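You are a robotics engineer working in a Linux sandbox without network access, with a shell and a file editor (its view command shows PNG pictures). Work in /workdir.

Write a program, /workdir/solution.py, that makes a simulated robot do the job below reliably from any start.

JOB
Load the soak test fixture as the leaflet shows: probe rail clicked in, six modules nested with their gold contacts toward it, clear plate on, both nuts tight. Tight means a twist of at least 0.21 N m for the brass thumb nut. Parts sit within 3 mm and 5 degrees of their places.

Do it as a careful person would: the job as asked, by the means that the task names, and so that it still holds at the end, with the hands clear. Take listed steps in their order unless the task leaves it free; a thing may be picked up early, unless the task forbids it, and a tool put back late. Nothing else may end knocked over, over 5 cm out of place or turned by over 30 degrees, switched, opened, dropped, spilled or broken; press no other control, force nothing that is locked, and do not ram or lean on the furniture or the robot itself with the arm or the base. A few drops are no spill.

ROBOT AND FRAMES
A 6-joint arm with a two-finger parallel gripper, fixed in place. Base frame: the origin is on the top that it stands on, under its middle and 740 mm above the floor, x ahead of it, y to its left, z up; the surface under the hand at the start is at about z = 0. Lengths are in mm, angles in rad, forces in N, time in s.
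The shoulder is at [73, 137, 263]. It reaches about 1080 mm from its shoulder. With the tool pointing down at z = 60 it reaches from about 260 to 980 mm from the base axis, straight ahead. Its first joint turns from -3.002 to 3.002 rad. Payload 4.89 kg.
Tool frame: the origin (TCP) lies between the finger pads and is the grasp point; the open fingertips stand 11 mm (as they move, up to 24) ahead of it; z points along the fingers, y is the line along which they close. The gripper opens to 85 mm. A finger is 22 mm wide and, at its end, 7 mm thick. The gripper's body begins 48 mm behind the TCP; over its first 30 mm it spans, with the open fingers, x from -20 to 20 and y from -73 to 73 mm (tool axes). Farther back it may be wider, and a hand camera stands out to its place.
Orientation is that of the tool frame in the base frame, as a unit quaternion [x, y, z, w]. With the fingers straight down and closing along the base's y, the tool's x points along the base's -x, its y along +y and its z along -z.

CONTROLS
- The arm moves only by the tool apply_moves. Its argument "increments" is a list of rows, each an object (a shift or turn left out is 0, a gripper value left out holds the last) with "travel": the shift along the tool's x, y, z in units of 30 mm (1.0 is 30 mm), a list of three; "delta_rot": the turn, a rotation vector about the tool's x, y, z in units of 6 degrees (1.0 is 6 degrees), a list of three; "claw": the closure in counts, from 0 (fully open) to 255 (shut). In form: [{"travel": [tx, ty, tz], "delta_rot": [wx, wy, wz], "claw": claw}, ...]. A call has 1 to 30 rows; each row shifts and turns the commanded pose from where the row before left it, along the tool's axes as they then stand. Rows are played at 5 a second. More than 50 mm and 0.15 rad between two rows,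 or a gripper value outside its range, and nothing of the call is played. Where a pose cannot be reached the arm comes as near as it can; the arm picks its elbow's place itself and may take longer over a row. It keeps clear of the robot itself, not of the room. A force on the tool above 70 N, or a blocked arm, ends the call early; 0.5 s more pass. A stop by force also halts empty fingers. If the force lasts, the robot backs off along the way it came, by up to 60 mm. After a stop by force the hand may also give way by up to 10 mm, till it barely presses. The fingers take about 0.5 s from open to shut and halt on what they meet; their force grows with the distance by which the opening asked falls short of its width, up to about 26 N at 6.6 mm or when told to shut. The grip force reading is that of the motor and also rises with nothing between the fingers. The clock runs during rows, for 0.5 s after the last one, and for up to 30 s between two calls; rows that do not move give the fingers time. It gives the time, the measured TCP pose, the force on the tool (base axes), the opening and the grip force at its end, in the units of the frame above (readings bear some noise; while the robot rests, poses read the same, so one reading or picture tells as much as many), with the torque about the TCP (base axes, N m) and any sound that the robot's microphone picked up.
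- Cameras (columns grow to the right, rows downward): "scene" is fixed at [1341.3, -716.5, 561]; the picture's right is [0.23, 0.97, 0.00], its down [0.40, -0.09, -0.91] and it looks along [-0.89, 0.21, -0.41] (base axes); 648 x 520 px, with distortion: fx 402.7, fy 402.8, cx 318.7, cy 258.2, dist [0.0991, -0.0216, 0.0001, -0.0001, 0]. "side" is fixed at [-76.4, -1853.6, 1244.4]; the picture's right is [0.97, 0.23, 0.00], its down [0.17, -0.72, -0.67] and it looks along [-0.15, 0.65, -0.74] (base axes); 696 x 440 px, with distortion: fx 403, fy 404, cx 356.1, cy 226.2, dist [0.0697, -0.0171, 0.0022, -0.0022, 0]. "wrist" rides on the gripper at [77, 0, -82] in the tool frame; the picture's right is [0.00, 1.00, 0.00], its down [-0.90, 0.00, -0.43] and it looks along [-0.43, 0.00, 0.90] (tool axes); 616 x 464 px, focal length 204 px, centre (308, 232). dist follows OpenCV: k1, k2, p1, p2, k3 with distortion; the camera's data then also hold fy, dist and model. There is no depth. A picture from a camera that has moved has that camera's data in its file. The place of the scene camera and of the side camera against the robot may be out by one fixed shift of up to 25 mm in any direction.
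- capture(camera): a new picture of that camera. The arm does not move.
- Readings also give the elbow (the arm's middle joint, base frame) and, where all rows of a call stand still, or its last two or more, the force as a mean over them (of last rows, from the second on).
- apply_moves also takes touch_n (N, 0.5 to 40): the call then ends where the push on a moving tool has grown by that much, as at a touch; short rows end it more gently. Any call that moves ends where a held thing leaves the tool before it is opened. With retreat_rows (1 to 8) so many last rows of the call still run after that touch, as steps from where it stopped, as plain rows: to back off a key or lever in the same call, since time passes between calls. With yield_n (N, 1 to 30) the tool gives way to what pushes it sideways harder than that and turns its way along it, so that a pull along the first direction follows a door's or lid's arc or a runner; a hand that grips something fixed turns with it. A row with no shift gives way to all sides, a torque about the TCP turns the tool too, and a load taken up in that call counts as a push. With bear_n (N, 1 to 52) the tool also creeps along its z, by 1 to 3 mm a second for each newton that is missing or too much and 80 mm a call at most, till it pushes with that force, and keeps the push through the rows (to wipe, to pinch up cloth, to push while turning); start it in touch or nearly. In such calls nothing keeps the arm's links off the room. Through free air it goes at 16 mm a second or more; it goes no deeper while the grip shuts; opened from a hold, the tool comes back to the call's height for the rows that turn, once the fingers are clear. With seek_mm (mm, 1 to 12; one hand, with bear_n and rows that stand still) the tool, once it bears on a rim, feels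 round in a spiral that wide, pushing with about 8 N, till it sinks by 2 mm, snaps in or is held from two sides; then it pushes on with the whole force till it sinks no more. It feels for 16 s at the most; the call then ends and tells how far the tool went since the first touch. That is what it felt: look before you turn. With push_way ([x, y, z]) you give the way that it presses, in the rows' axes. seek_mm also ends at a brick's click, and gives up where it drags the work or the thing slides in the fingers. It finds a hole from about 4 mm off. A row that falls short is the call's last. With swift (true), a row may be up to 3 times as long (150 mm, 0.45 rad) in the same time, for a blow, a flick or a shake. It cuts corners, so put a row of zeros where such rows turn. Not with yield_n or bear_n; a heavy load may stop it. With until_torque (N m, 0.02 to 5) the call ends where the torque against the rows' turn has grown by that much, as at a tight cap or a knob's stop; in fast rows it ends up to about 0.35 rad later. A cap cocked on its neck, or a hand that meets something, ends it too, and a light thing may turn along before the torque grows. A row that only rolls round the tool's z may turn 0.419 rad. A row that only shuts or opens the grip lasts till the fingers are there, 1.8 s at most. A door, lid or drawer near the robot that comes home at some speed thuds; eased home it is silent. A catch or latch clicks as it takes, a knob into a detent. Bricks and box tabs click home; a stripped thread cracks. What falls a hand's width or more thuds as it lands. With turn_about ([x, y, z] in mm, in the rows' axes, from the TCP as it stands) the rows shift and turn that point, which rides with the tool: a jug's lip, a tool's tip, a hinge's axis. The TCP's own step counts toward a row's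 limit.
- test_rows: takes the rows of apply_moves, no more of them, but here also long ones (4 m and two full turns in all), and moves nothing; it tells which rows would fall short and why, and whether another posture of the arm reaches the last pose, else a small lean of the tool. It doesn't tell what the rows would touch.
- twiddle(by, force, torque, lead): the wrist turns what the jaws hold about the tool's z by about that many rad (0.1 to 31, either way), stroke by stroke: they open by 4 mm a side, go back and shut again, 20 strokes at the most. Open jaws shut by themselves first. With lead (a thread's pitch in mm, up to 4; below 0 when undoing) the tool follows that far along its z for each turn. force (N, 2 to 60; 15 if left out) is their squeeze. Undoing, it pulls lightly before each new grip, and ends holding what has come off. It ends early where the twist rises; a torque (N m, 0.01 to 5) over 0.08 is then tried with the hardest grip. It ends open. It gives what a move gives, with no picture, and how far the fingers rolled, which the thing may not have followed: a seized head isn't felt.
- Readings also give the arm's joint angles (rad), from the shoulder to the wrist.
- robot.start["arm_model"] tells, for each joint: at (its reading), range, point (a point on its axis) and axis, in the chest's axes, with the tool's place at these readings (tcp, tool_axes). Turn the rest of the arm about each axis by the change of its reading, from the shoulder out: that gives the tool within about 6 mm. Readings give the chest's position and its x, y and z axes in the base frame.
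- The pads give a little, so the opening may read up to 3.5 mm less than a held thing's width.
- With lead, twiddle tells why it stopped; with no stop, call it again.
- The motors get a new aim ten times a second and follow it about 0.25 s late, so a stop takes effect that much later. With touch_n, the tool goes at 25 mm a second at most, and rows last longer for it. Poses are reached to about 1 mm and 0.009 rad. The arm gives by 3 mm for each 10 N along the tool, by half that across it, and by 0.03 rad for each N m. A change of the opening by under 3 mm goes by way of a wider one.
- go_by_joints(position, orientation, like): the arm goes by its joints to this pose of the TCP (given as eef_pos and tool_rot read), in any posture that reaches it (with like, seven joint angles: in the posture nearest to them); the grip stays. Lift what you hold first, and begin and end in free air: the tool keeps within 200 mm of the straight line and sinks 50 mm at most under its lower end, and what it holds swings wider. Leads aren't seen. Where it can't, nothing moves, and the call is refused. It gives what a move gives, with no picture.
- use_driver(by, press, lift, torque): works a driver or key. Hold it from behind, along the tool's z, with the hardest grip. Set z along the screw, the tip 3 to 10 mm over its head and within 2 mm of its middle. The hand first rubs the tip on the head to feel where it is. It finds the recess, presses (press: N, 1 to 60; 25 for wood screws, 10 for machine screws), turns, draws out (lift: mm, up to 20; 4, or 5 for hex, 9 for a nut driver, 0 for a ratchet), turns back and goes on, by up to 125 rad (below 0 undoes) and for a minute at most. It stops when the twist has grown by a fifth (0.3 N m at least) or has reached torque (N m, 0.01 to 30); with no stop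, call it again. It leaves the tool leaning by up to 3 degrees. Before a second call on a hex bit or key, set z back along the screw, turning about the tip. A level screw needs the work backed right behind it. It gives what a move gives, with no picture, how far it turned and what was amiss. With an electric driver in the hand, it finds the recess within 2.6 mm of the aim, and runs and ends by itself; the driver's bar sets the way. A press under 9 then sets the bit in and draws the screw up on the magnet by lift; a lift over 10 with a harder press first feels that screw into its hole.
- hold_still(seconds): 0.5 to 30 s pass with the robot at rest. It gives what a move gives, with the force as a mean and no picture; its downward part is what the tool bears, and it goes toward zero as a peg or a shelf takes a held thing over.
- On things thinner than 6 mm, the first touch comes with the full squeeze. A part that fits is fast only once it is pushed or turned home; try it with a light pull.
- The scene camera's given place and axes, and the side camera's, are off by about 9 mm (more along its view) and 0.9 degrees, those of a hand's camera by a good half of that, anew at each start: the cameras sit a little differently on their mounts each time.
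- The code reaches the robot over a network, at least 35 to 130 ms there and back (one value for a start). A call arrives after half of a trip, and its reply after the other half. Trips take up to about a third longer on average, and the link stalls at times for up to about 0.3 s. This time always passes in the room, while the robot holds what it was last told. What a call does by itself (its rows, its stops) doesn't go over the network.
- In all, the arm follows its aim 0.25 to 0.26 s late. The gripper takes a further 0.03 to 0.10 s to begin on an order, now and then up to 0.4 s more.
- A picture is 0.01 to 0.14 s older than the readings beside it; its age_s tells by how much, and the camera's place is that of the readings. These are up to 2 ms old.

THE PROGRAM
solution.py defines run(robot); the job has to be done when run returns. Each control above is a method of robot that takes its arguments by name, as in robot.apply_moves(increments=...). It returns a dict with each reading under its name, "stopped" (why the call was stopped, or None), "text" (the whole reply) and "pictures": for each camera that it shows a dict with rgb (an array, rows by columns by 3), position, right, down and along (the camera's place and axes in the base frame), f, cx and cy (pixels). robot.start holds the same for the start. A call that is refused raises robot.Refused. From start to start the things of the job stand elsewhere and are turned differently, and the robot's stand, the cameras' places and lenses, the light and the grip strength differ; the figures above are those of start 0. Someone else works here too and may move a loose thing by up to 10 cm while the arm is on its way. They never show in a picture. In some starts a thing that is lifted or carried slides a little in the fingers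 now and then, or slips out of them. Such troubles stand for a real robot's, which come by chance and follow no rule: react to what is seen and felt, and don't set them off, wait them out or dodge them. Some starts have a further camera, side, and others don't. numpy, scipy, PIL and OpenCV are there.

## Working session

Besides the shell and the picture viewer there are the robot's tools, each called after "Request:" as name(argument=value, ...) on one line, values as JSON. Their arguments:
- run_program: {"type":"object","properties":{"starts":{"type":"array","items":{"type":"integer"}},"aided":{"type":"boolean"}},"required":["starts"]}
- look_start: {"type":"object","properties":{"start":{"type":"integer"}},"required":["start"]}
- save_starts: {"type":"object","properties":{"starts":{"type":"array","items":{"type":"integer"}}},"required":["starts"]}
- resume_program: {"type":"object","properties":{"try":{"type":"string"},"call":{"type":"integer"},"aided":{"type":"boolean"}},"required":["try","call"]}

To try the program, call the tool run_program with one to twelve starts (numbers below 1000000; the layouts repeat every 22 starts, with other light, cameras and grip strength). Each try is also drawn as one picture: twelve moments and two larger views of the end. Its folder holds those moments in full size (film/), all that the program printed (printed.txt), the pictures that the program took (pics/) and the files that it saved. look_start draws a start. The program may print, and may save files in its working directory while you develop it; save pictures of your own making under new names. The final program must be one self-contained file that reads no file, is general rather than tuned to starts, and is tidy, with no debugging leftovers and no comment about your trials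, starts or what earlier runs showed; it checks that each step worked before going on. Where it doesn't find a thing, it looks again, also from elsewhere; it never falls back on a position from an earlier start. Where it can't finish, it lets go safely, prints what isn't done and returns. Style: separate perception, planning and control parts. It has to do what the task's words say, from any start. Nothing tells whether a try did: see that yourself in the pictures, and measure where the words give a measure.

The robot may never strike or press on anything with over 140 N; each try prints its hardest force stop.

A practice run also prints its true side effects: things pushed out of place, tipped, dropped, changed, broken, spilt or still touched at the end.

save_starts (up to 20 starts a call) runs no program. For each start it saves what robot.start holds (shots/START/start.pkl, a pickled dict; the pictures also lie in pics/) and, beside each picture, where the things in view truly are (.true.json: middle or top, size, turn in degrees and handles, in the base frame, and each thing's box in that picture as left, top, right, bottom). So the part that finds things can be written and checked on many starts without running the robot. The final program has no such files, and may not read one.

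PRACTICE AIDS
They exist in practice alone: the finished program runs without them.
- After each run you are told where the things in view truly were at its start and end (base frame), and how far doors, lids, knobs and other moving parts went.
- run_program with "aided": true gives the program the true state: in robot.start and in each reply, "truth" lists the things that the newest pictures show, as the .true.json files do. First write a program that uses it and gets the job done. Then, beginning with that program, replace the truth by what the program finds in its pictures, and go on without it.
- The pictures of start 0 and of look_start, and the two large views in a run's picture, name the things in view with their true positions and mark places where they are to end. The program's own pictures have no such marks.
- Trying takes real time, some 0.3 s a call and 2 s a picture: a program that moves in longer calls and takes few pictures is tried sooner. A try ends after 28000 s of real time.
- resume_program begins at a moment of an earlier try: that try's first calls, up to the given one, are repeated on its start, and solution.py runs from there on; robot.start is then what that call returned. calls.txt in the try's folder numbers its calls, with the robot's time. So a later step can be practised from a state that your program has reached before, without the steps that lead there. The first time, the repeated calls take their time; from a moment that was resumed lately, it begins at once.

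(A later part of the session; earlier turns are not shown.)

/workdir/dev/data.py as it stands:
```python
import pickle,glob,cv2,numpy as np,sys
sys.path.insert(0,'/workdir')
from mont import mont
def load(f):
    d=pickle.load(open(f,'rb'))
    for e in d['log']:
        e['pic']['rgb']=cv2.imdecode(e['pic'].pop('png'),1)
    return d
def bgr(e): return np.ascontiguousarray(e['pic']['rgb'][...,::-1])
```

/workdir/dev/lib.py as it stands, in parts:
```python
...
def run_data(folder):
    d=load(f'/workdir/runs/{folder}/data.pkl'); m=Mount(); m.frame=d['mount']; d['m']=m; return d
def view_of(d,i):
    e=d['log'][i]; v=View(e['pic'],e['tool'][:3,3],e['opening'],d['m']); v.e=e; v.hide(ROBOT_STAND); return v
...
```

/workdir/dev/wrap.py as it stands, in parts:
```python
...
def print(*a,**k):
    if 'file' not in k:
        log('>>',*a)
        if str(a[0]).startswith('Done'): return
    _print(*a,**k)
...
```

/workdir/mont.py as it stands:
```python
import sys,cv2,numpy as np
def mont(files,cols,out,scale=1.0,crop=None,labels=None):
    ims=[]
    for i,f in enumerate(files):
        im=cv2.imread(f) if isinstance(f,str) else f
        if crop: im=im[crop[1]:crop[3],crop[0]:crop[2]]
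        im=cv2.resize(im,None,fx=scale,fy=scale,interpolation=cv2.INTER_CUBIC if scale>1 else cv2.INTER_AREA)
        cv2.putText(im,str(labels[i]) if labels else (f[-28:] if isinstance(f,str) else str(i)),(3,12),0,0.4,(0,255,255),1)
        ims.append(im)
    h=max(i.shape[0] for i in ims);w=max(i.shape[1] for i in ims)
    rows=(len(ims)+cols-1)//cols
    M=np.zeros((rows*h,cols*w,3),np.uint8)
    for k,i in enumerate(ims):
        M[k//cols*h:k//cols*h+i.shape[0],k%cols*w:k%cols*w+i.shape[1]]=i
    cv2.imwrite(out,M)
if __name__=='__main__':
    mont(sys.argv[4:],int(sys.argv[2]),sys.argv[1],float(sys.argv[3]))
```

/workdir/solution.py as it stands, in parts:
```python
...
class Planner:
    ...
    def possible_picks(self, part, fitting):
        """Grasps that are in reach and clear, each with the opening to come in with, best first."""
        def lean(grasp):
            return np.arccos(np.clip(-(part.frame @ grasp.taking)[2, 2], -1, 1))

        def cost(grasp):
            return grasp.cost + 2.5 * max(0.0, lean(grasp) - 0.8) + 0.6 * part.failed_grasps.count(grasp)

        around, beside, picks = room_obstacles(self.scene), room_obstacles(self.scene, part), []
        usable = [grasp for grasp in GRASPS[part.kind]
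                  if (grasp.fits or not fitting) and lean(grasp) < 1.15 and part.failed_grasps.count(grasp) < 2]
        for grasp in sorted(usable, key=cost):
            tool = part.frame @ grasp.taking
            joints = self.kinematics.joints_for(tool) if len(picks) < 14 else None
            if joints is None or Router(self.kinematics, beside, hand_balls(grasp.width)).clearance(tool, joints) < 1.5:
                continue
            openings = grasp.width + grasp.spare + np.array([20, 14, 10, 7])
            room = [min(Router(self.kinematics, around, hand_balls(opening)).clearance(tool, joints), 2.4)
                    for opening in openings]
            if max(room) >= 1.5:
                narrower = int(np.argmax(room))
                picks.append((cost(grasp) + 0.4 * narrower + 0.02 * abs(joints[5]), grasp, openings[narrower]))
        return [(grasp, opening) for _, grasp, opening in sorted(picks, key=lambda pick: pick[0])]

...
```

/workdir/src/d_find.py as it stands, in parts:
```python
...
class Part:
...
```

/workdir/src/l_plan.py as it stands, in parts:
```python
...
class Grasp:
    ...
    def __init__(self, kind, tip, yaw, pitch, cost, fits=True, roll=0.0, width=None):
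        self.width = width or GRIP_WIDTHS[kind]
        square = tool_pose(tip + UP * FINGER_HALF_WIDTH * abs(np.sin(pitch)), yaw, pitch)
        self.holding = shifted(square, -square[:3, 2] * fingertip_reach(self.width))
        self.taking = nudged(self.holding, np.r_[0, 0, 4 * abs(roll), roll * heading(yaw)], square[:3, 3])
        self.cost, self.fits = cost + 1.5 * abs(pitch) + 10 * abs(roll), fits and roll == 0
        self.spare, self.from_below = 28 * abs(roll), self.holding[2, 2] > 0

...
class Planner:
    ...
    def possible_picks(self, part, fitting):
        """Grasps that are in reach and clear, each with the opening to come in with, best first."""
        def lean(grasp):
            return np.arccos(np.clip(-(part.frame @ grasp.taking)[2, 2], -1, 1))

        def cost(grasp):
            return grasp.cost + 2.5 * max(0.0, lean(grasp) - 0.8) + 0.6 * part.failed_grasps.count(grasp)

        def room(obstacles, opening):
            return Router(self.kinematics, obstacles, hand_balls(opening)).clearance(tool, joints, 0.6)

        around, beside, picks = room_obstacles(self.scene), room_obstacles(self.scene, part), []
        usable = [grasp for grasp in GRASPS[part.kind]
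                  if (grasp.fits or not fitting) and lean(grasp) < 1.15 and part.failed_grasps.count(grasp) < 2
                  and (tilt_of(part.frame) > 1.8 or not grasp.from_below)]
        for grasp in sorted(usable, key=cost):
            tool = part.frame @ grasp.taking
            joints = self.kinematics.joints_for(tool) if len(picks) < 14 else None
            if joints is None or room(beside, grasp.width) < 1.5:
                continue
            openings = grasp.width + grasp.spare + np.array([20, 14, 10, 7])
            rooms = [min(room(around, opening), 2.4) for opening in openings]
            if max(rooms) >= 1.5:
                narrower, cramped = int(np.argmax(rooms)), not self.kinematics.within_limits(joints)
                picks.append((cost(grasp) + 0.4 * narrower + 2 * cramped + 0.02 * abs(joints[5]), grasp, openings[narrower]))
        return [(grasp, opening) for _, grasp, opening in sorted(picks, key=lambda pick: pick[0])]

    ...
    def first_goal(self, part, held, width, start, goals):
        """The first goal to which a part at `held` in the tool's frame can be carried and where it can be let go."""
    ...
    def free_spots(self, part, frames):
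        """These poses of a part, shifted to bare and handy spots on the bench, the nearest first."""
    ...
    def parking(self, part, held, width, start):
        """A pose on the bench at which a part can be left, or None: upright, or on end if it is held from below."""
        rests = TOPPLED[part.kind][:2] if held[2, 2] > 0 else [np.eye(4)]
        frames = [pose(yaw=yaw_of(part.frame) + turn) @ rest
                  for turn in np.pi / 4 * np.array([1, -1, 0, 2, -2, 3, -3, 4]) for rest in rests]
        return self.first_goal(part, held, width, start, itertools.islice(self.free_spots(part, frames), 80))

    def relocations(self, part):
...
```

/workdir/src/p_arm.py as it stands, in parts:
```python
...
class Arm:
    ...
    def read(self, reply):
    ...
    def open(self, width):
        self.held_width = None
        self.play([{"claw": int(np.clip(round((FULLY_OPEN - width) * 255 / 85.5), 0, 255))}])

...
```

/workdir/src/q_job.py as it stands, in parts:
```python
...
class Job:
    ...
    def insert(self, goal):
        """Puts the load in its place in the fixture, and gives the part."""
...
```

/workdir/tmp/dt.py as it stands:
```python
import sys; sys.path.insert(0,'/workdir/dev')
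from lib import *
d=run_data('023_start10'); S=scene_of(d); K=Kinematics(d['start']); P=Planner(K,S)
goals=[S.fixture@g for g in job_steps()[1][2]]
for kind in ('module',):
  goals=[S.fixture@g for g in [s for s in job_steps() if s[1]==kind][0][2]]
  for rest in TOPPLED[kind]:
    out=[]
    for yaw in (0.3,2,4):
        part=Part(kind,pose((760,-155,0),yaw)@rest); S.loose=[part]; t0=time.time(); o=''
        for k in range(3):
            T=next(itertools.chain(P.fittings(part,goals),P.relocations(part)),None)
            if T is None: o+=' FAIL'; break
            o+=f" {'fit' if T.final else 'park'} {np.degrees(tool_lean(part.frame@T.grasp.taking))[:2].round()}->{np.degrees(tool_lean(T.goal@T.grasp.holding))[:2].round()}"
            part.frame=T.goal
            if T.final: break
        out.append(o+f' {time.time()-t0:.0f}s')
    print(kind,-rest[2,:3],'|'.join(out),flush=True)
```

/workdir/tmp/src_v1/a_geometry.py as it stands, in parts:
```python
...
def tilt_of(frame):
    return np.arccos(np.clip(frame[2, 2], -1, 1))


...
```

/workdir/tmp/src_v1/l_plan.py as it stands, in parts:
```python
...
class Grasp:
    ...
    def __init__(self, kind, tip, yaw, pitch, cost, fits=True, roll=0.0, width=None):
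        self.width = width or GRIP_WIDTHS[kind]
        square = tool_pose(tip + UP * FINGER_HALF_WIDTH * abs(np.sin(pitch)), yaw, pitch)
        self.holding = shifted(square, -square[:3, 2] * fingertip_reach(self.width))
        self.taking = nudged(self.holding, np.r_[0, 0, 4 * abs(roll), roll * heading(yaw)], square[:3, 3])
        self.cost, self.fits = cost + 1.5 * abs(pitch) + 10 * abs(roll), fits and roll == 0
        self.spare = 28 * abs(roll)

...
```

```bash
cd /workdir; timeout 550 python tmp/dt.py 2>&1 | cut -c1-330
```

```text
module [-0.  1. -0.]  fit [-0. 60.]->[ -0. -30.] 0s| park [-0. 60.]->[  0. -30.] fit [0. 0.]->[0. 0.] 1s| FAIL 0s
module [-0. -1. -0.]  fit [ 0. 45.]->[  0. -45.] 0s| fit [ 0. 45.]->[  0. -45.] 0s| fit [  0. -45.]->[ 0. 45.] 0s
module [-0.   -0.86  0.51]  park [  0. -14.]->[  0. -45.] park [  0. -30.]->[ 0. 60.] fit [0. 0.]->[0. 0.] 7s| park [  0. -14.]->[  0. -45.] fit [ 0. 45.]->[  0. -45.] 2s| park [ 0. 14.]->[ 0. 45.] fit [  0. -45.]->[ 0. 45.] 3s
module [-0. -0.  1.]  park [-0. 45.]->[  0. -45.] fit [ 0. 45.]->[  0. -45.] 2s| park [ 0. 45.]->[  0. -45.] fit [ 0. 45.]->[  0. -45.] 3s| park [-0. 45.]->[ -0. -45.] fit [-0. 60.]->[ -0. -30.] 1s
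module [-0.99  0.15 -0.  ]  park [ -9. -45.]->[ 0. 45.] fit [0. 0.]->[0. 0.] 1s| park [ 9. 45.]->[  0. -45.] fit [0. 0.]->[0. 0.] 1s| park [ 9. 45.]->[  0. -45.] fit [0. 0.]->[0. 0.] 1s
module [-0.97 -0.   -0.22]  park [-0. 47.]->[ -0. -30.] fit [0. 0.]->[0. 0.] 1s| park [-0. 47.]->[  0. -30.] fit [0. 0.]->[0. 0.] 1s| park [-0. 47.]->[ -0. -30.] fit [0. 0.]->[0. 0.] 1s
module [ 0.99  0.15 -0.  ]  park [-9. 45.]->[  0. -45.] fit [0. 0.]->[0. 0.] 1s| park [  9. -45.]->[ 0. 45.] fit [0. 0.]->[0. 0.] 1s| park [-9. 45.]->[  0. -45.] fit [0. 0.]->[0. 0.] 1s
module [ 0.97 -0.   -0.22]  park [ 0. 47.]->[ -0. -30.] fit [0. 0.]->[0. 0.] 1s| park [ -0. -47.]->[-0. 30.] fit [0. 0.]->[0. 0.] 1s| park [ 0. 47.]->[ -0. -30.] fit [0. 0.]->[0. 0.] 1s
```

```bash
cd /workdir; cat > dev/ed.py <<'E'
def sub(f,a,b):
    s=open(f).read(); assert s.count(a)==1,(f,a,s.count(a)); open(f,'w').write(s.replace(a,b))
L='src/l_plan.py'; Q='src/q_job.py'; D='src/d_find.py'; P='src/p_arm.py'; K='src/k_kin.py'; C='src/c_vision.py'; B='src/b_shapes.py'
E
python - <<'E'
exec(open('dev/ed.py').read())
sub(L,''' and part.failed_grasps.count(grasp) < 2
                  and (tilt_of(part.frame) > 1.8 or not grasp.from_below)]
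''',''' and part.failed_grasps.count(grasp) < 2]
''')
sub(L,"self.spare, self.from_below = 28 * abs(roll), self.holding[2, 2] > 0","self.spare = 28 * abs(roll)")
sub(L,'''        return self.first_goal(part, held, width, start, itertools.islice(self.free_spots(part, frames), 80))
''','''        goals = (goal for goal in itertools.islice(self.free_spots(part, frames), 80)
                 if tilt_of(goal) < 0.1 or self.possible_picks(Part(part.kind, goal), True))
        return self.first_goal(part, held, width, start, goals)
''')
E
timeout 550 python tmp/dt.py 2>&1 | cut -c1-330 | head -4; bash dev/build.sh dev
```

```text
module [-0.  1. -0.]  fit [-0. 60.]->[ -0. -30.] 0s| park [-0. 60.]->[  0. -30.] fit [0. 0.]->[0. 0.] 1s| park [ -0. -45.]->[ -0. -45.] park [-0. 45.]->[-0. 45.] fit [-0. 60.]->[ -0. -30.] 4s
module [-0. -1. -0.]  fit [ 0. 45.]->[  0. -45.] 1s| fit [ 0. 45.]->[  0. -45.] 1s| fit [  0. -45.]->[ 0. 45.] 0s
module [-0.   -0.86  0.51]  park [  0. -14.]->[  0. -45.] fit [  0. -45.]->[ 0. 45.] 4s| park [  0. -14.]->[  0. -45.] fit [  0. -45.]->[ 0. 45.] 3s| park [ 0. 14.]->[ 0. 45.] park [  0. -30.]->[ 0. 60.] fit [0. 0.]->[0. 0.] 5s
module [-0. -0.  1.]  park [-0. 45.]->[  0. -45.] fit [  0. -45.]->[ 0. 45.] 1s| park [ 0. 45.]->[  0. -45.] park [  0. -30.]->[ 0. 60.] fit [0. 0.]->[0. 0.] 3s| park [-0. 45.]->[ -0. -45.] park [-0. 45.]->[-0. 45.] fit [-0. 60.]->[ -0. -30.] 3s
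1916 solution.py
```

Request:
run_program(starts=[73,36,38,39,40,42,43,45,46,55,37,95], aided=true)

```text
start 73: the program ran to its end; ended at 1097 s after 520 calls; force stops 0; side effects: none; picture: runs/030_start73/film.png
truly, at the start (base frame, mm): silver sensor module middle [781.0, 12.0, 18.0], turned 126.0 degrees; silver sensor module middle [922.0, -38.0, 14.0], turned 68.0 degrees; silver sensor module middle [673.0, 188.0, 14.0], turned -69.0 degrees; silver sensor module middle [757.0, -114.0, 14.0], turned 119.0 degrees; silver sensor module middle [563.0, 346.0, 14.0], turned 83.0 degrees; silver sensor module middle [758.0, 185.0, 14.0], turned 114.0 degrees; clear hold-down plate middle [227.0, 240.0, 19.0], turned -164.0 degrees; white probe rail middle [186.0, -99.0, 13.0], turned -97.0 degrees; brass thumb nut middle [588.0, -25.0, 7.0], turned 65.0 degrees; brass thumb nut middle [776.0, 257.0, 7.0], turned 80.0 degrees; leaflet middle [489.0, -167.0, 133.0], turned 177.0 degrees
truly, at the end (base frame, mm): silver sensor module middle [480.0, 83.0, 30.0], turned 180.0 degrees; silver sensor module middle [420.0, 167.0, 30.0], turned 0.0 degrees; silver sensor module middle [480.0, 167.0, 30.0], turned 0.0 degrees; silver sensor module middle [540.0, 82.0, 30.0], turned 180.0 degrees; silver sensor module middle [420.0, 82.0, 30.0], turned 180.0 degrees; silver sensor module middle [540.0, 168.0, 30.0], turned 0.0 degrees; clear hold-down plate middle [481.0, 125.0, 63.0], turned 180.0 degrees; white probe rail middle [480.0, 125.0, 27.0], turned 180.0 degrees; brass thumb nut middle [364.0, 125.0, 65.0], turned 37.0 degrees; brass thumb nut middle [596.0, 125.0, 65.0], turned 60.0 degrees; leaflet middle [489.0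, -167.0, 133.0], turned 177.0 degrees; pink antistatic tray middle [767.0, 61.0, 5.0], turned -178.0 degrees
Trying again: the part slipped out of the fingers.
Trying again: the fingers missed the module.
Trying again: the fingers missed the module.

start 36: the program ran to its end; ended at 512 s after 318 calls; force stops 0; side effects: none; picture: runs/030_start36/film.png
truly, at the start (base frame, mm): silver sensor module middle [928.0, -403.0, 14.0], turned -171.0 degrees; silver sensor module middle [583.0, -436.0, 14.0], turned -24.0 degrees; silver sensor module middle [473.0, -426.0, 14.0], turned 117.0 degrees; silver sensor module middle [663.0, -223.0, 14.0], turned 123.0 degrees; silver sensor module middle [794.0, -436.0, 14.0], turned -52.0 degrees; silver sensor module middle [770.0, -306.0, 18.0], turned -32.0 degrees; clear hold-down plate middle [151.0, -338.0, 19.0], turned 86.0 degrees; white probe rail middle [367.0, -120.0, 13.0], turned -153.0 degrees; brass thumb nut middle [532.0, -79.0, 7.0], turned 92.0 degrees; brass thumb nut middle [724.0, -143.0, 7.0], turned 153.0 degrees; leaflet middle [484.0, -580.0, 133.0], turned 179.0 degrees
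truly, at the end (base frame, mm): silver sensor module middle [928.0, -403.0, 14.0], turned -171.0 degrees; silver sensor module middle [481.0, -232.0, 30.0], turned 0.0 degrees; silver sensor module middle [540.0, -232.0, 30.0], turned 0.0 degrees; silver sensor module middle [420.0, -233.0, 30.0], turned 0.0 degrees; silver sensor module middle [794.0, -436.0, 14.0], turned -52.0 degrees; silver sensor module middle [770.0, -306.0, 18.0], turned -32.0 degrees; clear hold-down plate middle [151.0, -338.0, 19.0], turned 86.0 degrees; white probe rail middle [480.0, -275.0, 27.0], turned 180.0 degrees; brass thumb nut middle [532.0, -79.0, 7.0], turned 92.0 degrees; brass thumb nut middle [724.0, -143.0, 7.0], turned 153.0 degrees
Trying again: the arm was stopped on its way.
Stopped: the hand could not be freed. Not done: module 4, module 5, module 6, clear plate, thumb nut 1, thumb nut 2.

start 38: the program ran to its end; ended at 1838 s after 862 calls; force stops 0; side effects: none; picture: runs/030_start38/film.png
truly, at the start (base frame, mm): silver sensor module middle [714.0, -436.0, 14.0], turned 137.0 degrees; silver sensor module middle [512.0, -26.0, 14.0], turned 151.0 degrees; silver sensor module middle [360.0, -376.0, 14.0], turned -69.0 degrees; silver sensor module middle [584.0, -404.0, 14.0], turned -153.0 degrees; silver sensor module middle [831.0, -360.0, 18.0], turned 132.0 degrees; silver sensor module middle [466.0, -435.0, 14.0], turned -85.0 degrees; clear hold-down plate middle [169.0, -305.0, 19.0], turned -158.0 degrees; white probe rail middle [295.0, -448.0, 13.0], turned -179.0 degrees; brass thumb nut middle [662.0, -33.0, 7.0], turned 42.0 degrees; brass thumb nut middle [712.0, -88.0, 7.0], turned -138.0 degrees; leaflet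 middle [480.0, -579.0, 133.0], turned -180.0 degrees
truly, at the end (base frame, mm): silver sensor module middle [420.0, -232.0, 30.0], turned 0.0 degrees; silver sensor module middle [540.0, -318.0, 30.0], turned 180.0 degrees; silver sensor module middle [439.0, -455.0, 15.0], turned 42.0 degrees; silver sensor module middle [480.0, -317.0, 30.0], turned -180.0 degrees; silver sensor module middle [481.0, -233.0, 30.0], turned 0.0 degrees; silver sensor module middle [420.0, -317.0, 30.0], turned -180.0 degrees; clear hold-down plate middle [169.0, -305.0, 19.0], turned -158.0 degrees; white probe rail middle [480.0, -275.0, 27.0], turned -180.0 degrees; brass thumb nut middle [662.0, -33.0, 7.0], turned 42.0 degrees; brass thumb nut middle [712.0, -88.0, 7.0], turned -138.0 degrees; leaflet middle [480.0, -579.0, 133.0], turned -180.0 degrees; pink antistatic tray middle [777.0, -316.0, 5.0], turned 178.0 degrees
Trying again: the part slipped out of the fingers.
Trying again: the module is not where it was.
Trying again: the module is not where it was.
Trying again: the part slipped out of the fingers.
Trying again: the module has been moved.
Trying again: the module has been moved.
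Trying again: the module has been moved.
Trying again: the module has been moved.
Trying again: there is no way to take the module.
Trying again: there is no way to take the module.
Trying again: there is no way to take the module.
Trying again: there is no way to take the module.
Trying again: there is no way to take the module.
Trying again: the module has been moved.
Trying again: the module has been moved.
Trying again: there is no way to take the module.
Stopped: the module could not be put in. Not done: module 6, clear plate, thumb nut 1, thumb nut 2.

start 39: the program ran to its end; ended at 1317 s after 546 calls; force stops 0; side effects: none; picture: runs/030_start39/film.png
truly, at the start (base frame, mm): silver sensor module middle [832.0, 221.0, 14.0], turned -44.0 degrees; silver sensor module middle [638.0, 87.0, 14.0], turned -6.0 degrees; silver sensor module middle [873.0, -60.0, 14.0], turned -40.0 degrees; silver sensor module middle [754.0, 219.0, 14.0], turned -2.0 degrees; silver sensor module middle [602.0, -18.0, 14.0], turned -39.0 degrees; silver sensor module middle [456.0, 258.0, 14.0], turned -29.0 degrees; clear hold-down plate middle [286.0, 248.0, 19.0], turned -113.0 degrees; white probe rail middle [311.0, -6.0, 13.0], turned 168.0 degrees; brass thumb nut middle [538.0, -13.0, 7.0], turned -31.0 degrees; brass thumb nut middle [713.0, 290.0, 7.0], turned -83.0 degrees
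truly, at the end (base frame, mm): silver sensor module middle [420.0, 167.0, 30.0], turned 0.0 degrees; silver sensor module middle [540.0, 168.0, 30.0], turned 1.0 degrees; silver sensor module middle [480.0, 167.0, 30.0], turned 0.0 degrees; silver sensor module middle [540.0, 83.0, 30.0], turned 180.0 degrees; silver sensor module middle [480.0, 82.0, 30.0], turned 180.0 degrees; silver sensor module middle [420.0, 82.0, 30.0], turned -180.0 degrees; clear hold-down plate middle [480.0, 125.0, 63.0], turned -180.0 degrees; white probe rail middle [480.0, 125.0, 27.0], turned -180.0 degrees; brass thumb nut middle [364.0, 125.0, 65.0], turned -54.0 degrees; brass thumb nut middle [596.0, 125.0, 65.0], turned -129.0 degrees; leaflet middle [476.0, -173.0, 133.0], turned 177.0 degrees; pink antistatic tray middle [765.0, 70.0, 5.0], turned 180.0 degrees
Trying again: the part slipped out of the fingers.
Trying again: there is no way to take the module.
Trying again: there is no way to take the module.
Trying again: the part slipped out of the fingers.

start 40: the program ran to its end; ended at 930 s after 399 calls; force stops 0; side effects: none; picture: runs/030_start40/film.png
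truly, at the start (base frame, mm): silver sensor module middle [723.0, -366.0, 18.0], turned -162.0 degrees; silver sensor module middle [777.0, -448.0, 14.0], turned 79.0 degrees; silver sensor module middle [359.0, -413.0, 14.0], turned 45.0 degrees; silver sensor module middle [851.0, -483.0, 14.0], turned 159.0 degrees; silver sensor module middle [826.0, -154.0, 14.0], turned 170.0 degrees; silver sensor module middle [468.0, -419.0, 14.0], turned 160.0 degrees; clear hold-down plate middle [169.0, -261.0, 19.0], turned 173.0 degrees; white probe rail middle [189.0, -404.0, 13.0], turned 179.0 degrees; brass thumb nut middle [753.0, -191.0, 7.0], turned -34.0 degrees; brass thumb nut middle [481.0, -113.0, 7.0], turned -150.0 degrees; leaflet middle [439.0, -574.0, 133.0], turned -178.0 degrees
truly, at the end (base frame, mm): silver sensor module middle [540.0, -317.0, 30.0], turned -179.0 degrees; silver sensor module middle [421.0, -232.0, 30.0], turned 0.0 degrees; silver sensor module middle [480.0, -317.0, 30.0], turned 180.0 degrees; silver sensor module middle [540.0, -233.0, 30.0], turned 1.0 degrees; silver sensor module middle [480.0, -232.0, 30.0], turned 0.0 degrees; silver sensor module middle [421.0, -317.0, 30.0], turned -180.0 degrees; clear hold-down plate middle [481.0, -276.0, 63.0], turned -180.0 degrees; white probe rail middle [480.0, -275.0, 27.0], turned -180.0 degrees; brass thumb nut middle [596.0, -275.0, 65.0], turned -67.0 degrees; brass thumb nut middle [364.0, -275.0, 65.0], turned -173.0 degrees; leaflet middle [439.0, -574.0, 133.0], turned -178.0 degrees; pink antistatic tray middle [760.0, -329.0, 5.0], turned -179.0 degrees

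start 42: the program ran to its end; ended at 913 s after 396 calls; force stops 0; side effects: none; picture: runs/030_start42/film.png
truly, at the start (base frame, mm): silver sensor module middle [891.0, 174.0, 14.0], turned -7.0 degrees; silver sensor module middle [812.0, 305.0, 18.0], turned 110.0 degrees; silver sensor module middle [798.0, 169.0, 14.0], turned -14.0 degrees; silver sensor module middle [674.0, 107.0, 14.0], turned 63.0 degrees; silver sensor module middle [604.0, 449.0, 14.0], turned -24.0 degrees; silver sensor module middle [526.0, 376.0, 14.0], turned 70.0 degrees; clear hold-down plate middle [309.0, -188.0, 19.0], turned -142.0 degrees; white probe rail middle [576.0, -1.0, 13.0], turned -122.0 degrees; brass thumb nut middle [315.0, 174.0, 7.0], turned -166.0 degrees; brass thumb nut middle [536.0, 277.0, 7.0], turned 44.0 degrees
truly, at the end (base frame, mm): silver sensor module middle [511.0, 181.0, 30.0], turned 45.0 degrees; silver sensor module middle [468.0, 140.0, 30.0], turned 45.0 degrees; silver sensor module middle [571.0, 122.0, 30.0], turned -135.0 degrees; silver sensor module middle [487.0, 37.0, 30.0], turned -135.0 degrees; silver sensor module middle [427.0, 97.0, 30.0], turned 45.0 degrees; silver sensor module middle [529.0, 79.0, 30.0], turned -135.0 degrees; clear hold-down plate middle [499.0, 110.0, 63.0], turned -135.0 degrees; white probe rail middle [499.0, 110.0, 27.0], turned -135.0 degrees; brass thumb nut middle [581.0, 192.0, 65.0], turned -178.0 degrees; brass thumb nut middle [416.0, 28.0, 65.0], turned 8.0 degrees; leaflet middle [728.0, -99.0, 133.0], turned -136.0 degrees; pink antistatic tray middle [739.0, 272.0, 5.0], turned -135.0 degrees

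start 43: the program ran to its end; ended at 1643 s after 1307 calls; force stops 0; side effects: none; picture: runs/030_start43/film.png
truly, at the start (base frame, mm): silver sensor module middle [558.0, -343.0, 14.0], turned -169.0 degrees; silver sensor module middle [832.0, -201.0, 14.0], turned -3.0 degrees; silver sensor module middle [656.0, -442.0, 14.0], turned 2.0 degrees; silver sensor module middle [469.0, -407.0, 14.0], turned -123.0 degrees; silver sensor module middle [649.0, -116.0, 14.0], turned -57.0 degrees; silver sensor module middle [341.0, -433.0, 14.0], turned -18.0 degrees; clear hold-down plate middle [81.0, -287.0, 19.0], turned 178.0 degrees; white probe rail middle [109.0, -392.0, 13.0], turned -178.0 degrees; brass thumb nut middle [443.0, -143.0, 7.0], turned 79.0 degrees; brass thumb nut middle [499.0, -118.0, 7.0], turned 16.0 degrees; leaflet middle [380.0, -579.0, 133.0], turned 180.0 degrees; pink antistatic tray middle [717.0, -302.0, 5.0], turned 180.0 degrees
truly, at the end (base frame, mm): silver sensor module middle [440.0, -317.0, 30.0], turned 180.0 degrees; silver sensor module middle [440.0, -232.0, 30.0], turned 0.0 degrees; silver sensor module middle [380.0, -232.0, 30.0], turned 0.0 degrees; silver sensor module middle [320.0, -318.0, 30.0], turned 180.0 degrees; silver sensor module middle [320.0, -233.0, 30.0], turned -1.0 degrees; silver sensor module middle [380.0, -318.0, 30.0], turned -180.0 degrees; clear hold-down plate middle [81.0, -287.0, 19.0], turned 178.0 degrees; white probe rail middle [380.0, -275.0, 27.0], turned 180.0 degrees; brass thumb nut middle [443.0, -143.0, 7.0], turned 79.0 degrees; brass thumb nut middle [499.0, -118.0, 7.0], turned 16.0 degrees; leaflet middle [380.0, -579.0, 133.0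], turned 180.0 degrees; pink antistatic tray middle [717.0, -302.0, 5.0], turned 180.0 degrees
Trying again: there is no way to take the plate.
Trying again: there is no way to take the plate.
Trying again: there is no way to take the plate.
Trying again: there is no way to take the plate.
Trying again: there is no way to take the plate.
Trying again: there is no way to take the plate.
Trying again: there is no way to take the plate.
Trying again: there is no way to take the plate.
Trying again: there is no way to take the plate.
Trying again: there is no way to take the plate.
Trying again: there is no way to take the plate.
Trying again: there is no way to take the plate.
Stopped: the plate could not be put in. Not done: clear plate, thumb nut 1, thumb nut 2.

start 45: the program ran to its end; ended at 955 s after 396 calls; force stops 0; side effects: none; picture: runs/030_start45/film.png
truly, at the start (base frame, mm): silver sensor module middle [844.0, -385.0, 18.0], turned -128.0 degrees; silver sensor module middle [660.0, -118.0, 14.0], turned 54.0 degrees; silver sensor module middle [791.0, -116.0, 14.0], turned -135.0 degrees; silver sensor module middle [580.0, -107.0, 14.0], turned -128.0 degrees; silver sensor module middle [941.0, -386.0, 14.0], turned -140.0 degrees; silver sensor module middle [537.0, -444.0, 14.0], turned 33.0 degrees; clear hold-down plate middle [135.0, -271.0, 19.0], turned 179.0 degrees; white probe rail middle [307.0, -394.0, 13.0], turned -14.0 degrees; brass thumb nut middle [456.0, -170.0, 7.0], turned 27.0 degrees; brass thumb nut middle [520.0, -377.0, 7.0], turned 117.0 degrees
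truly, at the end (base frame, mm): silver sensor module middle [480.0, -233.0, 30.0], turned 0.0 degrees; silver sensor module middle [541.0, -318.0, 30.0], turned 180.0 degrees; silver sensor module middle [420.0, -233.0, 30.0], turned -1.0 degrees; silver sensor module middle [480.0, -317.0, 30.0], turned -180.0 degrees; silver sensor module middle [541.0, -232.0, 30.0], turned 0.0 degrees; silver sensor module middle [420.0, -317.0, 30.0], turned 180.0 degrees; clear hold-down plate middle [481.0, -276.0, 63.0], turned -180.0 degrees; white probe rail middle [480.0, -275.0, 27.0], turned 0.0 degrees; brass thumb nut middle [364.0, -275.0, 65.0], turned 11.0 degrees; brass thumb nut middle [596.0, -275.0, 65.0], turned 109.0 degrees; leaflet middle [505.0, -583.0, 133.0], turned 180.0 degrees; pink antistatic tray middle [803.0, -339.0, 5.0], turned -175.0 degrees

start 46: the program ran to its end; ended at 1231 s after 562 calls; force stops 0; side effects: none; picture: runs/030_start46/film.png
truly, at the start (base frame, mm): silver sensor module middle [686.0, -440.0, 14.0], turned -23.0 degrees; silver sensor module middle [602.0, -94.0, 14.0], turned -66.0 degrees; silver sensor module middle [964.0, -290.0, 14.0], turned 40.0 degrees; silver sensor module middle [726.0, -120.0, 14.0], turned -3.0 degrees; silver sensor module middle [801.0, -372.0, 18.0], turned 144.0 degrees; silver sensor module middle [673.0, -331.0, 18.0], turned -179.0 degrees; clear hold-down plate middle [130.0, -267.0, 19.0], turned 175.0 degrees; white probe rail middle [169.0, -387.0, 13.0], turned -177.0 degrees; brass thumb nut middle [541.0, -109.0, 7.0], turned 2.0 degrees; brass thumb nut middle [755.0, -470.0, 7.0], turned 53.0 degrees; leaflet middle [480.0, -579.0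, 133.0], turned -180.0 degrees
truly, at the end (base frame, mm): silver sensor module middle [540.0, -317.0, 30.0], turned -180.0 degrees; silver sensor module middle [480.0, -317.0, 30.0], turned -180.0 degrees; silver sensor module middle [540.0, -233.0, 30.0], turned 0.0 degrees; silver sensor module middle [420.0, -233.0, 30.0], turned 0.0 degrees; silver sensor module middle [480.0, -233.0, 30.0], turned -1.0 degrees; silver sensor module middle [421.0, -317.0, 30.0], turned -180.0 degrees; clear hold-down plate middle [479.0, -275.0, 63.0], turned -180.0 degrees; white probe rail middle [480.0, -275.0, 27.0], turned -180.0 degrees; brass thumb nut middle [411.0, -228.0, 65.0], turned 11.0 degrees; brass thumb nut middle [364.0, -275.0, 65.0], turned 22.0 degrees; leaflet middle [480.0, -579.0, 133.0], turned -180.0 degrees; pink antistatic tray middle [765.0, -330.0, 5.0], turned -180.0 degrees
Trying again: the part slipped out of the fingers.
Trying again: there is no way to take the nut.
Trying again: there is no way to take the nut.
Trying again: there is no way to take the nut.
Trying again: there is no way to take the nut.
Trying again: there is no way to take the nut.
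Trying again: there is no way to take the nut.
Trying again: there is no way to take the nut.
Trying again: there is no way to take the nut.
Trying again: there is no way to take the nut.
Trying again: there is no way to take the nut.
Trying again: there is no way to take the nut.
Trying again: there is no way to take the nut.
Stopped: the nut could not be put in. Not done: thumb nut 2.

start 55: the program ran to its end; ended at 1019 s after 429 calls; force stops 4, the hardest at 70 N; side effects: none; picture: runs/030_start55/film.png
truly, at the start (base frame, mm): silver sensor module middle [742.0, -505.0, 14.0], turned -80.0 degrees; silver sensor module middle [901.0, -157.0, 14.0], turned 71.0 degrees; silver sensor module middle [794.0, -358.0, 18.0], turned -118.0 degrees; silver sensor module middle [537.0, -56.0, 14.0], turned 18.0 degrees; silver sensor module middle [801.0, -159.0, 14.0], turned -48.0 degrees; silver sensor module middle [534.0, -412.0, 14.0], turned -53.0 degrees; clear hold-down plate middle [149.0, -258.0, 19.0], turned -176.0 degrees; white probe rail middle [222.0, -381.0, 13.0], turned 12.0 degrees; brass thumb nut middle [413.0, -415.0, 7.0], turned -72.0 degrees; brass thumb nut middle [493.0, -150.0, 7.0], turned 104.0 degrees; leaflet middle [481.0, -573.0, 133.0], turned -176.0 degrees
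truly, at the end (base frame, mm): silver sensor module middle [480.0, -232.0, 30.0], turned -1.0 degrees; silver sensor module middle [540.0, -232.0, 30.0], turned 0.0 degrees; silver sensor module middle [540.0, -317.0, 30.0], turned -179.0 degrees; silver sensor module middle [481.0, -317.0, 30.0], turned -180.0 degrees; silver sensor module middle [421.0, -232.0, 30.0], turned 0.0 degrees; silver sensor module middle [420.0, -317.0, 30.0], turned 180.0 degrees; clear hold-down plate middle [481.0, -275.0, 63.0], turned 180.0 degrees; white probe rail middle [480.0, -275.0, 27.0], turned 0.0 degrees; brass thumb nut middle [596.0, -275.0, 65.0], turned -104.0 degrees; brass thumb nut middle [364.0, -275.0, 65.0], turned 77.0 degrees; leaflet middle [481.0, -573.0, 133.0], turned -176.0 degrees; pink antistatic tray middle [765.0, -330.0, 5.0], turned -180.0 degrees
Trying again: the module has been moved.

start 37: the program ran to its end; ended at 1225 s after 730 calls; force stops 0; side effects: none; picture: runs/030_start37/film.png
truly, at the start (base frame, mm): silver sensor module middle [926.0, 413.0, 14.0], turned 119.0 degrees; silver sensor module middle [703.0, 189.0, 14.0], turned -20.0 degrees; silver sensor module middle [651.0, 66.0, 14.0], turned 26.0 degrees; silver sensor module middle [754.0, 293.0, 18.0], turned -167.0 degrees; silver sensor module middle [705.0, 100.0, 14.0], turned -164.0 degrees; silver sensor module middle [455.0, 265.0, 14.0], turned 33.0 degrees; clear hold-down plate middle [282.0, -39.0, 19.0], turned -121.0 degrees; white probe rail middle [462.0, -126.0, 13.0], turned 52.0 degrees; brass thumb nut middle [592.0, 336.0, 7.0], turned 69.0 degrees; brass thumb nut middle [638.0, 373.0, 7.0], turned 73.0 degrees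; leaflet middle [737.0, -83.0, 133.0], turned -135.0 degrees
truly, at the end (base frame, mm): silver sensor module middle [926.0, 413.0, 14.0], turned 119.0 degrees; silver sensor module middle [703.0, 189.0, 14.0], turned -20.0 degrees; silver sensor module middle [651.0, 66.0, 14.0], turned 26.0 degrees; silver sensor module middle [754.0, 293.0, 18.0], turned -167.0 degrees; silver sensor module middle [705.0, 100.0, 14.0], turned -164.0 degrees; silver sensor module middle [455.0, 265.0, 14.0], turned 33.0 degrees; clear hold-down plate middle [282.0, -39.0, 19.0], turned -121.0 degrees; white probe rail middle [522.0, 160.0, 37.0], turned 49.0 degrees; brass thumb nut middle [592.0, 336.0, 7.0], turned 69.0 degrees; brass thumb nut middle [638.0, 373.0, 7.0], turned 73.0 degrees; leaflet middle [737.0, -83.0, 133.0], turned -135.0 degrees; pink antistatic tray middle [774.0, 308.0, 5.0], turned -135.0 degrees
Trying again: the part slipped out of the fingers.
Trying again: the part slipped out of the fingers.
Trying again: the rail did not go into its place.
Trying again: the part slipped out of the fingers.
Trying again: the rail did not go into its place.
Trying again: the rail did not go into its place.
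Trying again: the rail did not go into its place.
Trying again: the rail did not go into its place.
Trying again: the rail did not go into its place.
Trying again: the rail did not go into its place.
Trying again: the rail did not go into its place.
Trying again: the rail did not go into its place.
Stopped: the rail could not be put in. Not done: probe rail, module 1, module 2, module 3, module 4, module 5, module 6, clear plate, thumb nut 1, thumb nut 2.

start 95: the program ran to its end; ended at 1074 s after 482 calls; force stops 0; side effects: none; picture: runs/030_start95/film.png
truly, at the start (base frame, mm): silver sensor module middle [781.0, 12.0, 18.0], turned 126.0 degrees; silver sensor module middle [922.0, -38.0, 14.0], turned 68.0 degrees; silver sensor module middle [673.0, 188.0, 14.0], turned -69.0 degrees; silver sensor module middle [757.0, -114.0, 14.0], turned 119.0 degrees; silver sensor module middle [563.0, 346.0, 14.0], turned 83.0 degrees; silver sensor module middle [758.0, 185.0, 14.0], turned 114.0 degrees; clear hold-down plate middle [227.0, 240.0, 19.0], turned -164.0 degrees; white probe rail middle [186.0, -99.0, 13.0], turned -97.0 degrees; brass thumb nut middle [588.0, -25.0, 7.0], turned 65.0 degrees; brass thumb nut middle [776.0, 257.0, 7.0], turned 80.0 degrees
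truly, at the end (base frame, mm): silver sensor module middle [420.0, 168.0, 30.0], turned 0.0 degrees; silver sensor module middle [480.0, 168.0, 30.0], turned 0.0 degrees; silver sensor module middle [420.0, 83.0, 30.0], turned 180.0 degrees; silver sensor module middle [540.0, 168.0, 30.0], turned 0.0 degrees; silver sensor module middle [480.0, 82.0, 30.0], turned 180.0 degrees; silver sensor module middle [540.0, 83.0, 30.0], turned 180.0 degrees; clear hold-down plate middle [480.0, 125.0, 63.0], turned 180.0 degrees; white probe rail middle [480.0, 125.0, 27.0], turned 0.0 degrees; brass thumb nut middle [364.0, 125.0, 65.0], turned 46.0 degrees; brass thumb nut middle [596.0, 125.0, 65.0], turned 42.0 degrees; leaflet middle [489.0, -167.0, 133.0], turned 177.0 degrees; pink antistatic tray middle [767.0, 62.0, 5.0], turned -178.0 degrees
Trying again: the fingers missed the module.
```

```bash
cd /workdir; echo ==36; tail -22 runs/030_start36/log.txt | cut -c1-190; echo ==55; grep -n -B8 -A6 "force" runs/030_start55/log.txt | cut -c1-190 | head -60
```

```text
==36
[288|39]   grip 25.3 30.7 F [-0.4 -0.3  0.5] 
[299|40]   held change [-0.5 -0.  -0.2] [0.  1.4 0. ] o 25.3  TRUTH d[ 0.4 -1.3 -0.6] dyaw -0.8 tilt 0
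[308|40]   push 6 went -14.8 True F [-0.8 -0.4  1.4]
[308|40]   seat True [-0.6 -0.6  0.3  0.1  0.2  0.2]
[318|42]   confirm True sup 0.71 [-0.9 -0.4  1.7 -0.8  1.   0.8] goal  TRUTH d[0.4 0.2 0. ] dyaw -0.0 tilt 0
[318|42] >> Done: module 3.
[494|75]    ! the arm was blocked (hand on something outside);   [17.5, -597.5, 138.5] 84.9  
[494|75] >> Trying again: the arm was stopped on its way.
[497|75]    ! the arm was blocked (hand on something outside);   [27.8, -606.8, 196.8] 84.9  
[499|75]    ! the arm was blocked (hand on something outside);   [28.9, -591.3, 197.3] 84.9  
[502|75]    ! the arm was blocked (hand on something outside);   [38.3, -599.4, 248.1] 84.9  
[503|75]    ! the arm was blocked (hand on something outside);   [39.1, -595.9, 249.5] 84.9  
[504|75]    ! the arm was blocked (hand on something outside);   [39.8, -593.5, 250.2] 84.9  
[506|75]    ! the arm was blocked (hand on something outside);   [40.6, -590.2, 251.5] 84.9  
[506|75] >> Stopped: the hand could not be freed. Not done: module 4, module 5, module 6, clear plate, thumb nut 1, thumb nut 2.
[507|75]    ! the arm was blocked (hand on something outside);   [41.7, -586.6, 252.9] 84.9  
[508|75]    ! the arm was blocked (hand on something outside);   [42.5, -583.2, 254.3] 84.9  
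[509|75]    ! the arm was blocked (hand on something outside);   [43.7, -580.6, 255.5] 84.9  
[510|75]    ! the arm was blocked (hand on something outside);   [44.6, -577.8, 256.4] 84.9  
[511|75]    ! the arm was blocked (hand on something outside);   [45.3, -574.7, 258.0] 84.9  
[512|75]    ! the arm was blocked (hand on something outside);   [46.3, -572.8, 258.7] 84.9  
[512|75] cpu 81.103851917
==55
74-[600|69] >> Done: clear plate.
75-[607|71] CHOOSE nut [ 492.5 -150.     0.     6.8    0. ] final lean [0. 0.] open 48.0  TRUTH d[-0.5  0.   0. ] dyaw -0.0 tilt 0
76-[614|72]   hover shows 1.00 sup 0.66 [0.7 0.1 2.3] 
77-[621|72]   grip 27.7 37.1 F [ 0.1 -0.   0.1] 
78-[629|73]   held change [-0.3 -0.  -0.8] [0. 1. 0.] o 27.7  TRUTH d[0.6 0.1 0.5] dyaw -0.0 tilt 2
79-[634|73]   push 6 went -6.4 True F [-0.3  0.2 -0.4]
80-[634|73]   seat True [ 0.3  0.1  1.   0.3 -0.1  0. ]
81-[693|73]    tw 30 0.3 (False, 18.85) z 87.0 [-0.1 -0.1  0.1]
82:[755|73]    ! the force on the tool passed its limit at 70 N (   [364.1, -274.7, 82.3] 26.9  15.708
83-[755|73]    tw 22.6 0.3 (False, 15.708) z 82.3 [ 1.1  1.2 -0.6]
84:[768|73]    ! the force on the tool passed its limit at 70 N (   [362.8, -273.9, 82.0] 27.1  3.142
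85-[768|73]    tw 6.9 0.3 (False, 3.142) z 82.0 [0.8 1.4 0. ]
86:[776|73]    ! the force on the tool passed its limit at 70 N (   [363.1, -273.7, 81.9] 27.1  0.297
87-[776|73]    tw 3.8 0.3 (False, 0.297) z 81.9 [-0.5 -0.9  0.8]
88:[783|73]    ! the force on the tool passed its limit at 70 N (   [363.0, -273.6, 81.8] 26.7  0.017
89-[783|73]    tw 3.5 0.3 (False, 0.017) z 81.8 [0.3 0.2 1.4]
90-[794|73]    ! the twist at the wrist rose to the torque asked    [363.0, -273.4, 81.7] 41.0  0.017
91-[794|73]    tw 3.5 0.3 (True, 0.017) z 81.7 [0.2 0.1 0.4]
92-[807|73]    ! the twist at the wrist rose to the torque asked    [364.1, -275.1, 83.9] 41.0  0.017
93-[807|73]    tw 3 0.25 (True, 0.017) z 83.9 [ 0.  -0.  -0.1]
94-[815|75]   confirm True sup 0.60 [-0.2  0.6 -0.7  3.   1.2  9.6] goal  TRUTH d[ 0.1 -0.   0. ] dyaw 0.0 tilt 0
```

```bash
cd /workdir; echo ==37; head -48 runs/030_start37/log.txt | cut -c1-190
```

```text
==37
[77|16] fixture [533.4 144.8   0.   44.8   0. ] mount [-1.   1.3 -2.5  0.   0.3  0.2] bench [-598. -406.  572.  386.] leaflet [667.4 -15.4   0.   44.9   0. ] tray [773.9 307.5   0.   44.8   
[77|16] found p[281. -39.] r[ 462. -126.] n[638. 374.] n[592. 337.] m[651.  66.] m[755. 294.] m[926. 413.] m[455. 266.] m[705.  99.]
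[92|18] CHOOSE rail [ 462.3 -125.5    0.    52.     0. ] final lean [0. 0.] open 44.0  TRUTH d[0.3 0.5 0.1] dyaw -0.0 tilt 0
[98|19]   hover shows 1.00 sup 0.94 [ 0.1  0.4 -0. ] 
[105|19]   grip 23.9 35.9 F [-0.1  0.3  0.7] 
[112|19]    ! the held thing left the tool; the commanded pose thud  [526.2, 60.6, 144.4] 0.0  
[112|19] >> Trying again: the part slipped out of the fingers.
[122|22]   fallen [475.6 -76.4   0.   52.1   0. ] TRUTH d[-0.4 -0.4  0.1] dyaw 0.1 tilt 0
[142|24] CHOOSE rail [475.8 -75.8   0.   52.1   0. ] final lean [0. 0.] open 44.0  TRUTH d[-0.2  0.2  0.1] dyaw 0.1 tilt 0
[148|25]   hover shows 1.00 sup 0.94 [-0.4 -0.1  0. ] 
[155|25]   grip 24.2 36.1 F [-0.1  0.   0.7] 
[159|25] >> Trying again: the part slipped out of the fingers.
[168|28]   fallen [523.  -78.6   0.   59.7   0. ] TRUTH d[-0.   0.4  0.1] dyaw -0.3 tilt 180
[195|32] CHOOSE rail [522.7 -78.5   0.   59.7   0. ] final lean [0. 0.] open 44.0  TRUTH d[-0.3  0.5  0.1] dyaw -0.3 tilt 180
[200|33]   hover shows 1.00 sup 0.93 [ 0.  -0.2  0. ] 
[206|33]   grip 24.0 36.1 F [0.1 0.2 0.1] 
[216|34]   held change [-0.1  0.  -0.7] [ 0.  -0.1  0. ] o 24.0  TRUTH d[0.4 0.2 0.4] dyaw -0.4 tilt 180
[223|34]   push 6 went -16.4 True F [-0.8 -0.4  0.6]
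[224|34]   push 12 went -0.1 True F [-0.5 -0.5 -0.4]
[227|34]   push 20 went -0.1 True F [-0.7 -0.3  2.4]
[230|34]   push 30 went -0.2 True F [-0.6 -0.1  0.1]
[230|34]   seat False [ 0.7 -0.   0.3 -0.1 -0.2  0.2]
[232|35]   held change [-0.1  0.  -0.3] [0.  0.1 0. ] o 24.0  TRUTH d[-0.1 -0.1  0.3] dyaw 0.0 tilt 180
[244|35]   push 6 went -5.9 True F [-0.1  0.8 -1. ]
[249|35]    ! it sank and bears again, or is held from two sid   [555.4, 166.6, 49.0] 24.0 [0.1, 0.6, -0.1] 
[250|35]   seek went [  0.5   0.5 -10.6] F [-0.2  0.1  0.5]
[252|35]   push 12 went 0.0 True F [ 0.3  0.7 -0.5]
[254|35]   push 20 went -0.1 True F [-0.2 -0.3 -1.2]
[257|35]   push 30 went -0.2 True F [0.3 0.4 0.9]
[257|35]   seat False [ 1.  -0.3 -0.1  0.2 -0.4  0.4]
[259|36]   held change [-0.1  0.  -0.5] [0.  0.5 0. ] o 24.0  TRUTH d[0.5 0.5 0.6] dyaw 0.3 tilt 180
[266|36]   push 6 went -3.8 True F [ 0.6  0.7 -1.2]
[273|36]    ! it sank and bears again, or is held from two sid   [555.2, 167.0, 49.1] 24.0 [0.1, 0.8, 0.0] 
[274|36]   seek went [  0.2   0.7 -11.6] F [ 0.3 -1.5  0.4]
[276|36]   push 12 went -0.1 True F [-0.1 -0.6  0. ]
[278|36]   push 20 went -0.1 True F [-0.2  0.7  0.2]
[281|36]   push 30 went -0.1 True F [ 1.2 -0.2 -1.1]
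[281|36]   seat False [ 1.  -0.2  0.8 -0.4  0.1  0.2]
[283|37]   held change [ 0.2  0.  -0.3] [ 0.  -0.3  0. ] o 24.0  TRUTH d[-0.3 -0.1  0.8] dyaw 0.0 tilt 180
[283|37] >> Trying again: the rail did not go into its place.
[292|38]   held change [-0.  0.  0.] [ 0. -0.  0.] o 24.0  TRUTH d[-0.4 -0.6  0.6] dyaw -0.2 tilt 180
[296|38]   push 3 went -6.6 True F [ 0.6 -0.6 -0.9]
[306|40] CHOOSE rail [370.2 270.3   0.   90.    0. ] final lean [0. 0.] open 44.0  TRUTH d[0.2 0.3 0.1] dyaw -0.0 tilt 180
[315|41]   hover shows 1.00 sup 0.87 [-0.2 -0.   0. ] 
[320|41]   grip 24.0 35.9 F [-0.1 -0.2  0.9] 
[323|41]    ! the held thing left the tool; the commanded pose   [370.4, 300.8, 69.6] 0.0  
[323|41] >> Trying again: the part slipped out of the fingers.
[334|44]   fallen [369.7 270.8   0.   89.7   0. ] TRUTH d[-0.3 -0.2  0.1] dyaw -0.3 tilt 180
```

```bash
cd /workdir; head -3 runs/030_start36/log.txt | cut -c1-250; cat > tmp/a.py <<'E'
import sys; sys.path.insert(0,'/workdir/dev')
from lib import *
d=run_data('030_start36')
for i,e in enumerate(d['log']):
    if i>=8 and (i<16 or i>41): print(i,e['tag'][-1][:6],e['tool'][:3,3].round(),end=' | ')
ims=[view_of(d,i).rgb[...,::-1].astype(np.uint8) for i in (0,1,2,3,12,13,14,15,74)]
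cv2.imwrite('/workdir/tmp/m.png',mont(ims,3))
E
python tmp/a.py; cat dev/mont.py
```

```text
[64|16] fixture [ 480.4 -275.2    0.   180.     0. ] mount [-0.3  2.3  5.7  0.6  0.2 -0.1] bench [-242.7 -382.   602.   404. ] leaflet [669.6 105.    0.  176.3   0. ] tray [ 711.  -346.2    0.   133.2    0. ]
[64|16] found p[ 150. -339.] r[ 367. -119.] n[532. -79.] m[ 474. -426.] m[ 584. -437.]
[82|18] CHOOSE rail [ 367.2 -119.4    0.    26.7    0. ] final lean [0. 0.] open 44.0  TRUTH d[0.2 0.6 0.1] dyaw -0.3 tilt 0
8 survey [ 468. -287.  119.] | 9 survey [ 493. -289.  120.] | 10 survey [ 495. -263.  120.] | 11 survey [ 586. -184.  118.] | 12 survey [ 776. -288.  245.] | 13 survey [ 780. -262.  246.] | 14 survey [ 283. -413.  246.] | 15 survey [ 396. -233.  173.] | 42 sweep [ 452. -177.  232.] | 43 sweep [383. -90. 232.] | 44 sweep [598. -86. 236.] | 45 sweep [ 582. -107.  235.] | 46 sweep [ 582. -494.  236.] | 47 sweep [ 569. -486.  234.] | 48 sweep [ 286. -483.  233.] | 49 sweep [ 302. -468.  236.] | 50 sweep [  60. -549.  249.] | 51 sweep [  84. -444.  247.] | 52 sweep [  96. -224.  178.] | 53 sweep [ 323. -262.  355.] | 54 sweep [ 417. -292.  148.] | 55 sweep [ 400. -294.  150.] | 56 sweep [ 194. -360.  159.] | 57 sweep [ 229. -308.  127.] | 58 sweep [ 185. -541.  150.] | 59 sweep [ 200. -541.  149.] | 60 sweep [ 412. -538.  150.] | 61 sweep [ 416. -554.  147.] | 62 sweep [ 628. -552.  150.] | 63 sweep [ 613. -558.  151.] | 64 sweep [ 611. -296.  146.] | 65 sweep [ 608. -283.  149.] | 66 sweep [608. -18. 148.] | 67 sweep [623. -14. 148.] | 68 sweep [419. -27. 150.] | 69 sweep [405. -34. 147.] | 70 sweep [286. -75. 120.] | 71 sweep [ 197. -168.  164.] | 72 sweep [  37. -376.  121.] | 73 sweep [ 194. -282.  151.] | 74 sweep [  59. -550.  156.] | Traceback (most recent call last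):
  File "/workdir/tmp/a.py", line 7, in <module>
    cv2.imwrite('/workdir/tmp/m.png',mont(ims,3))
                                     ~~~~^^^^^^^
TypeError: mont() missing 1 required positional argument: 'out'
cat: dev/mont.py: No such file or directory
```

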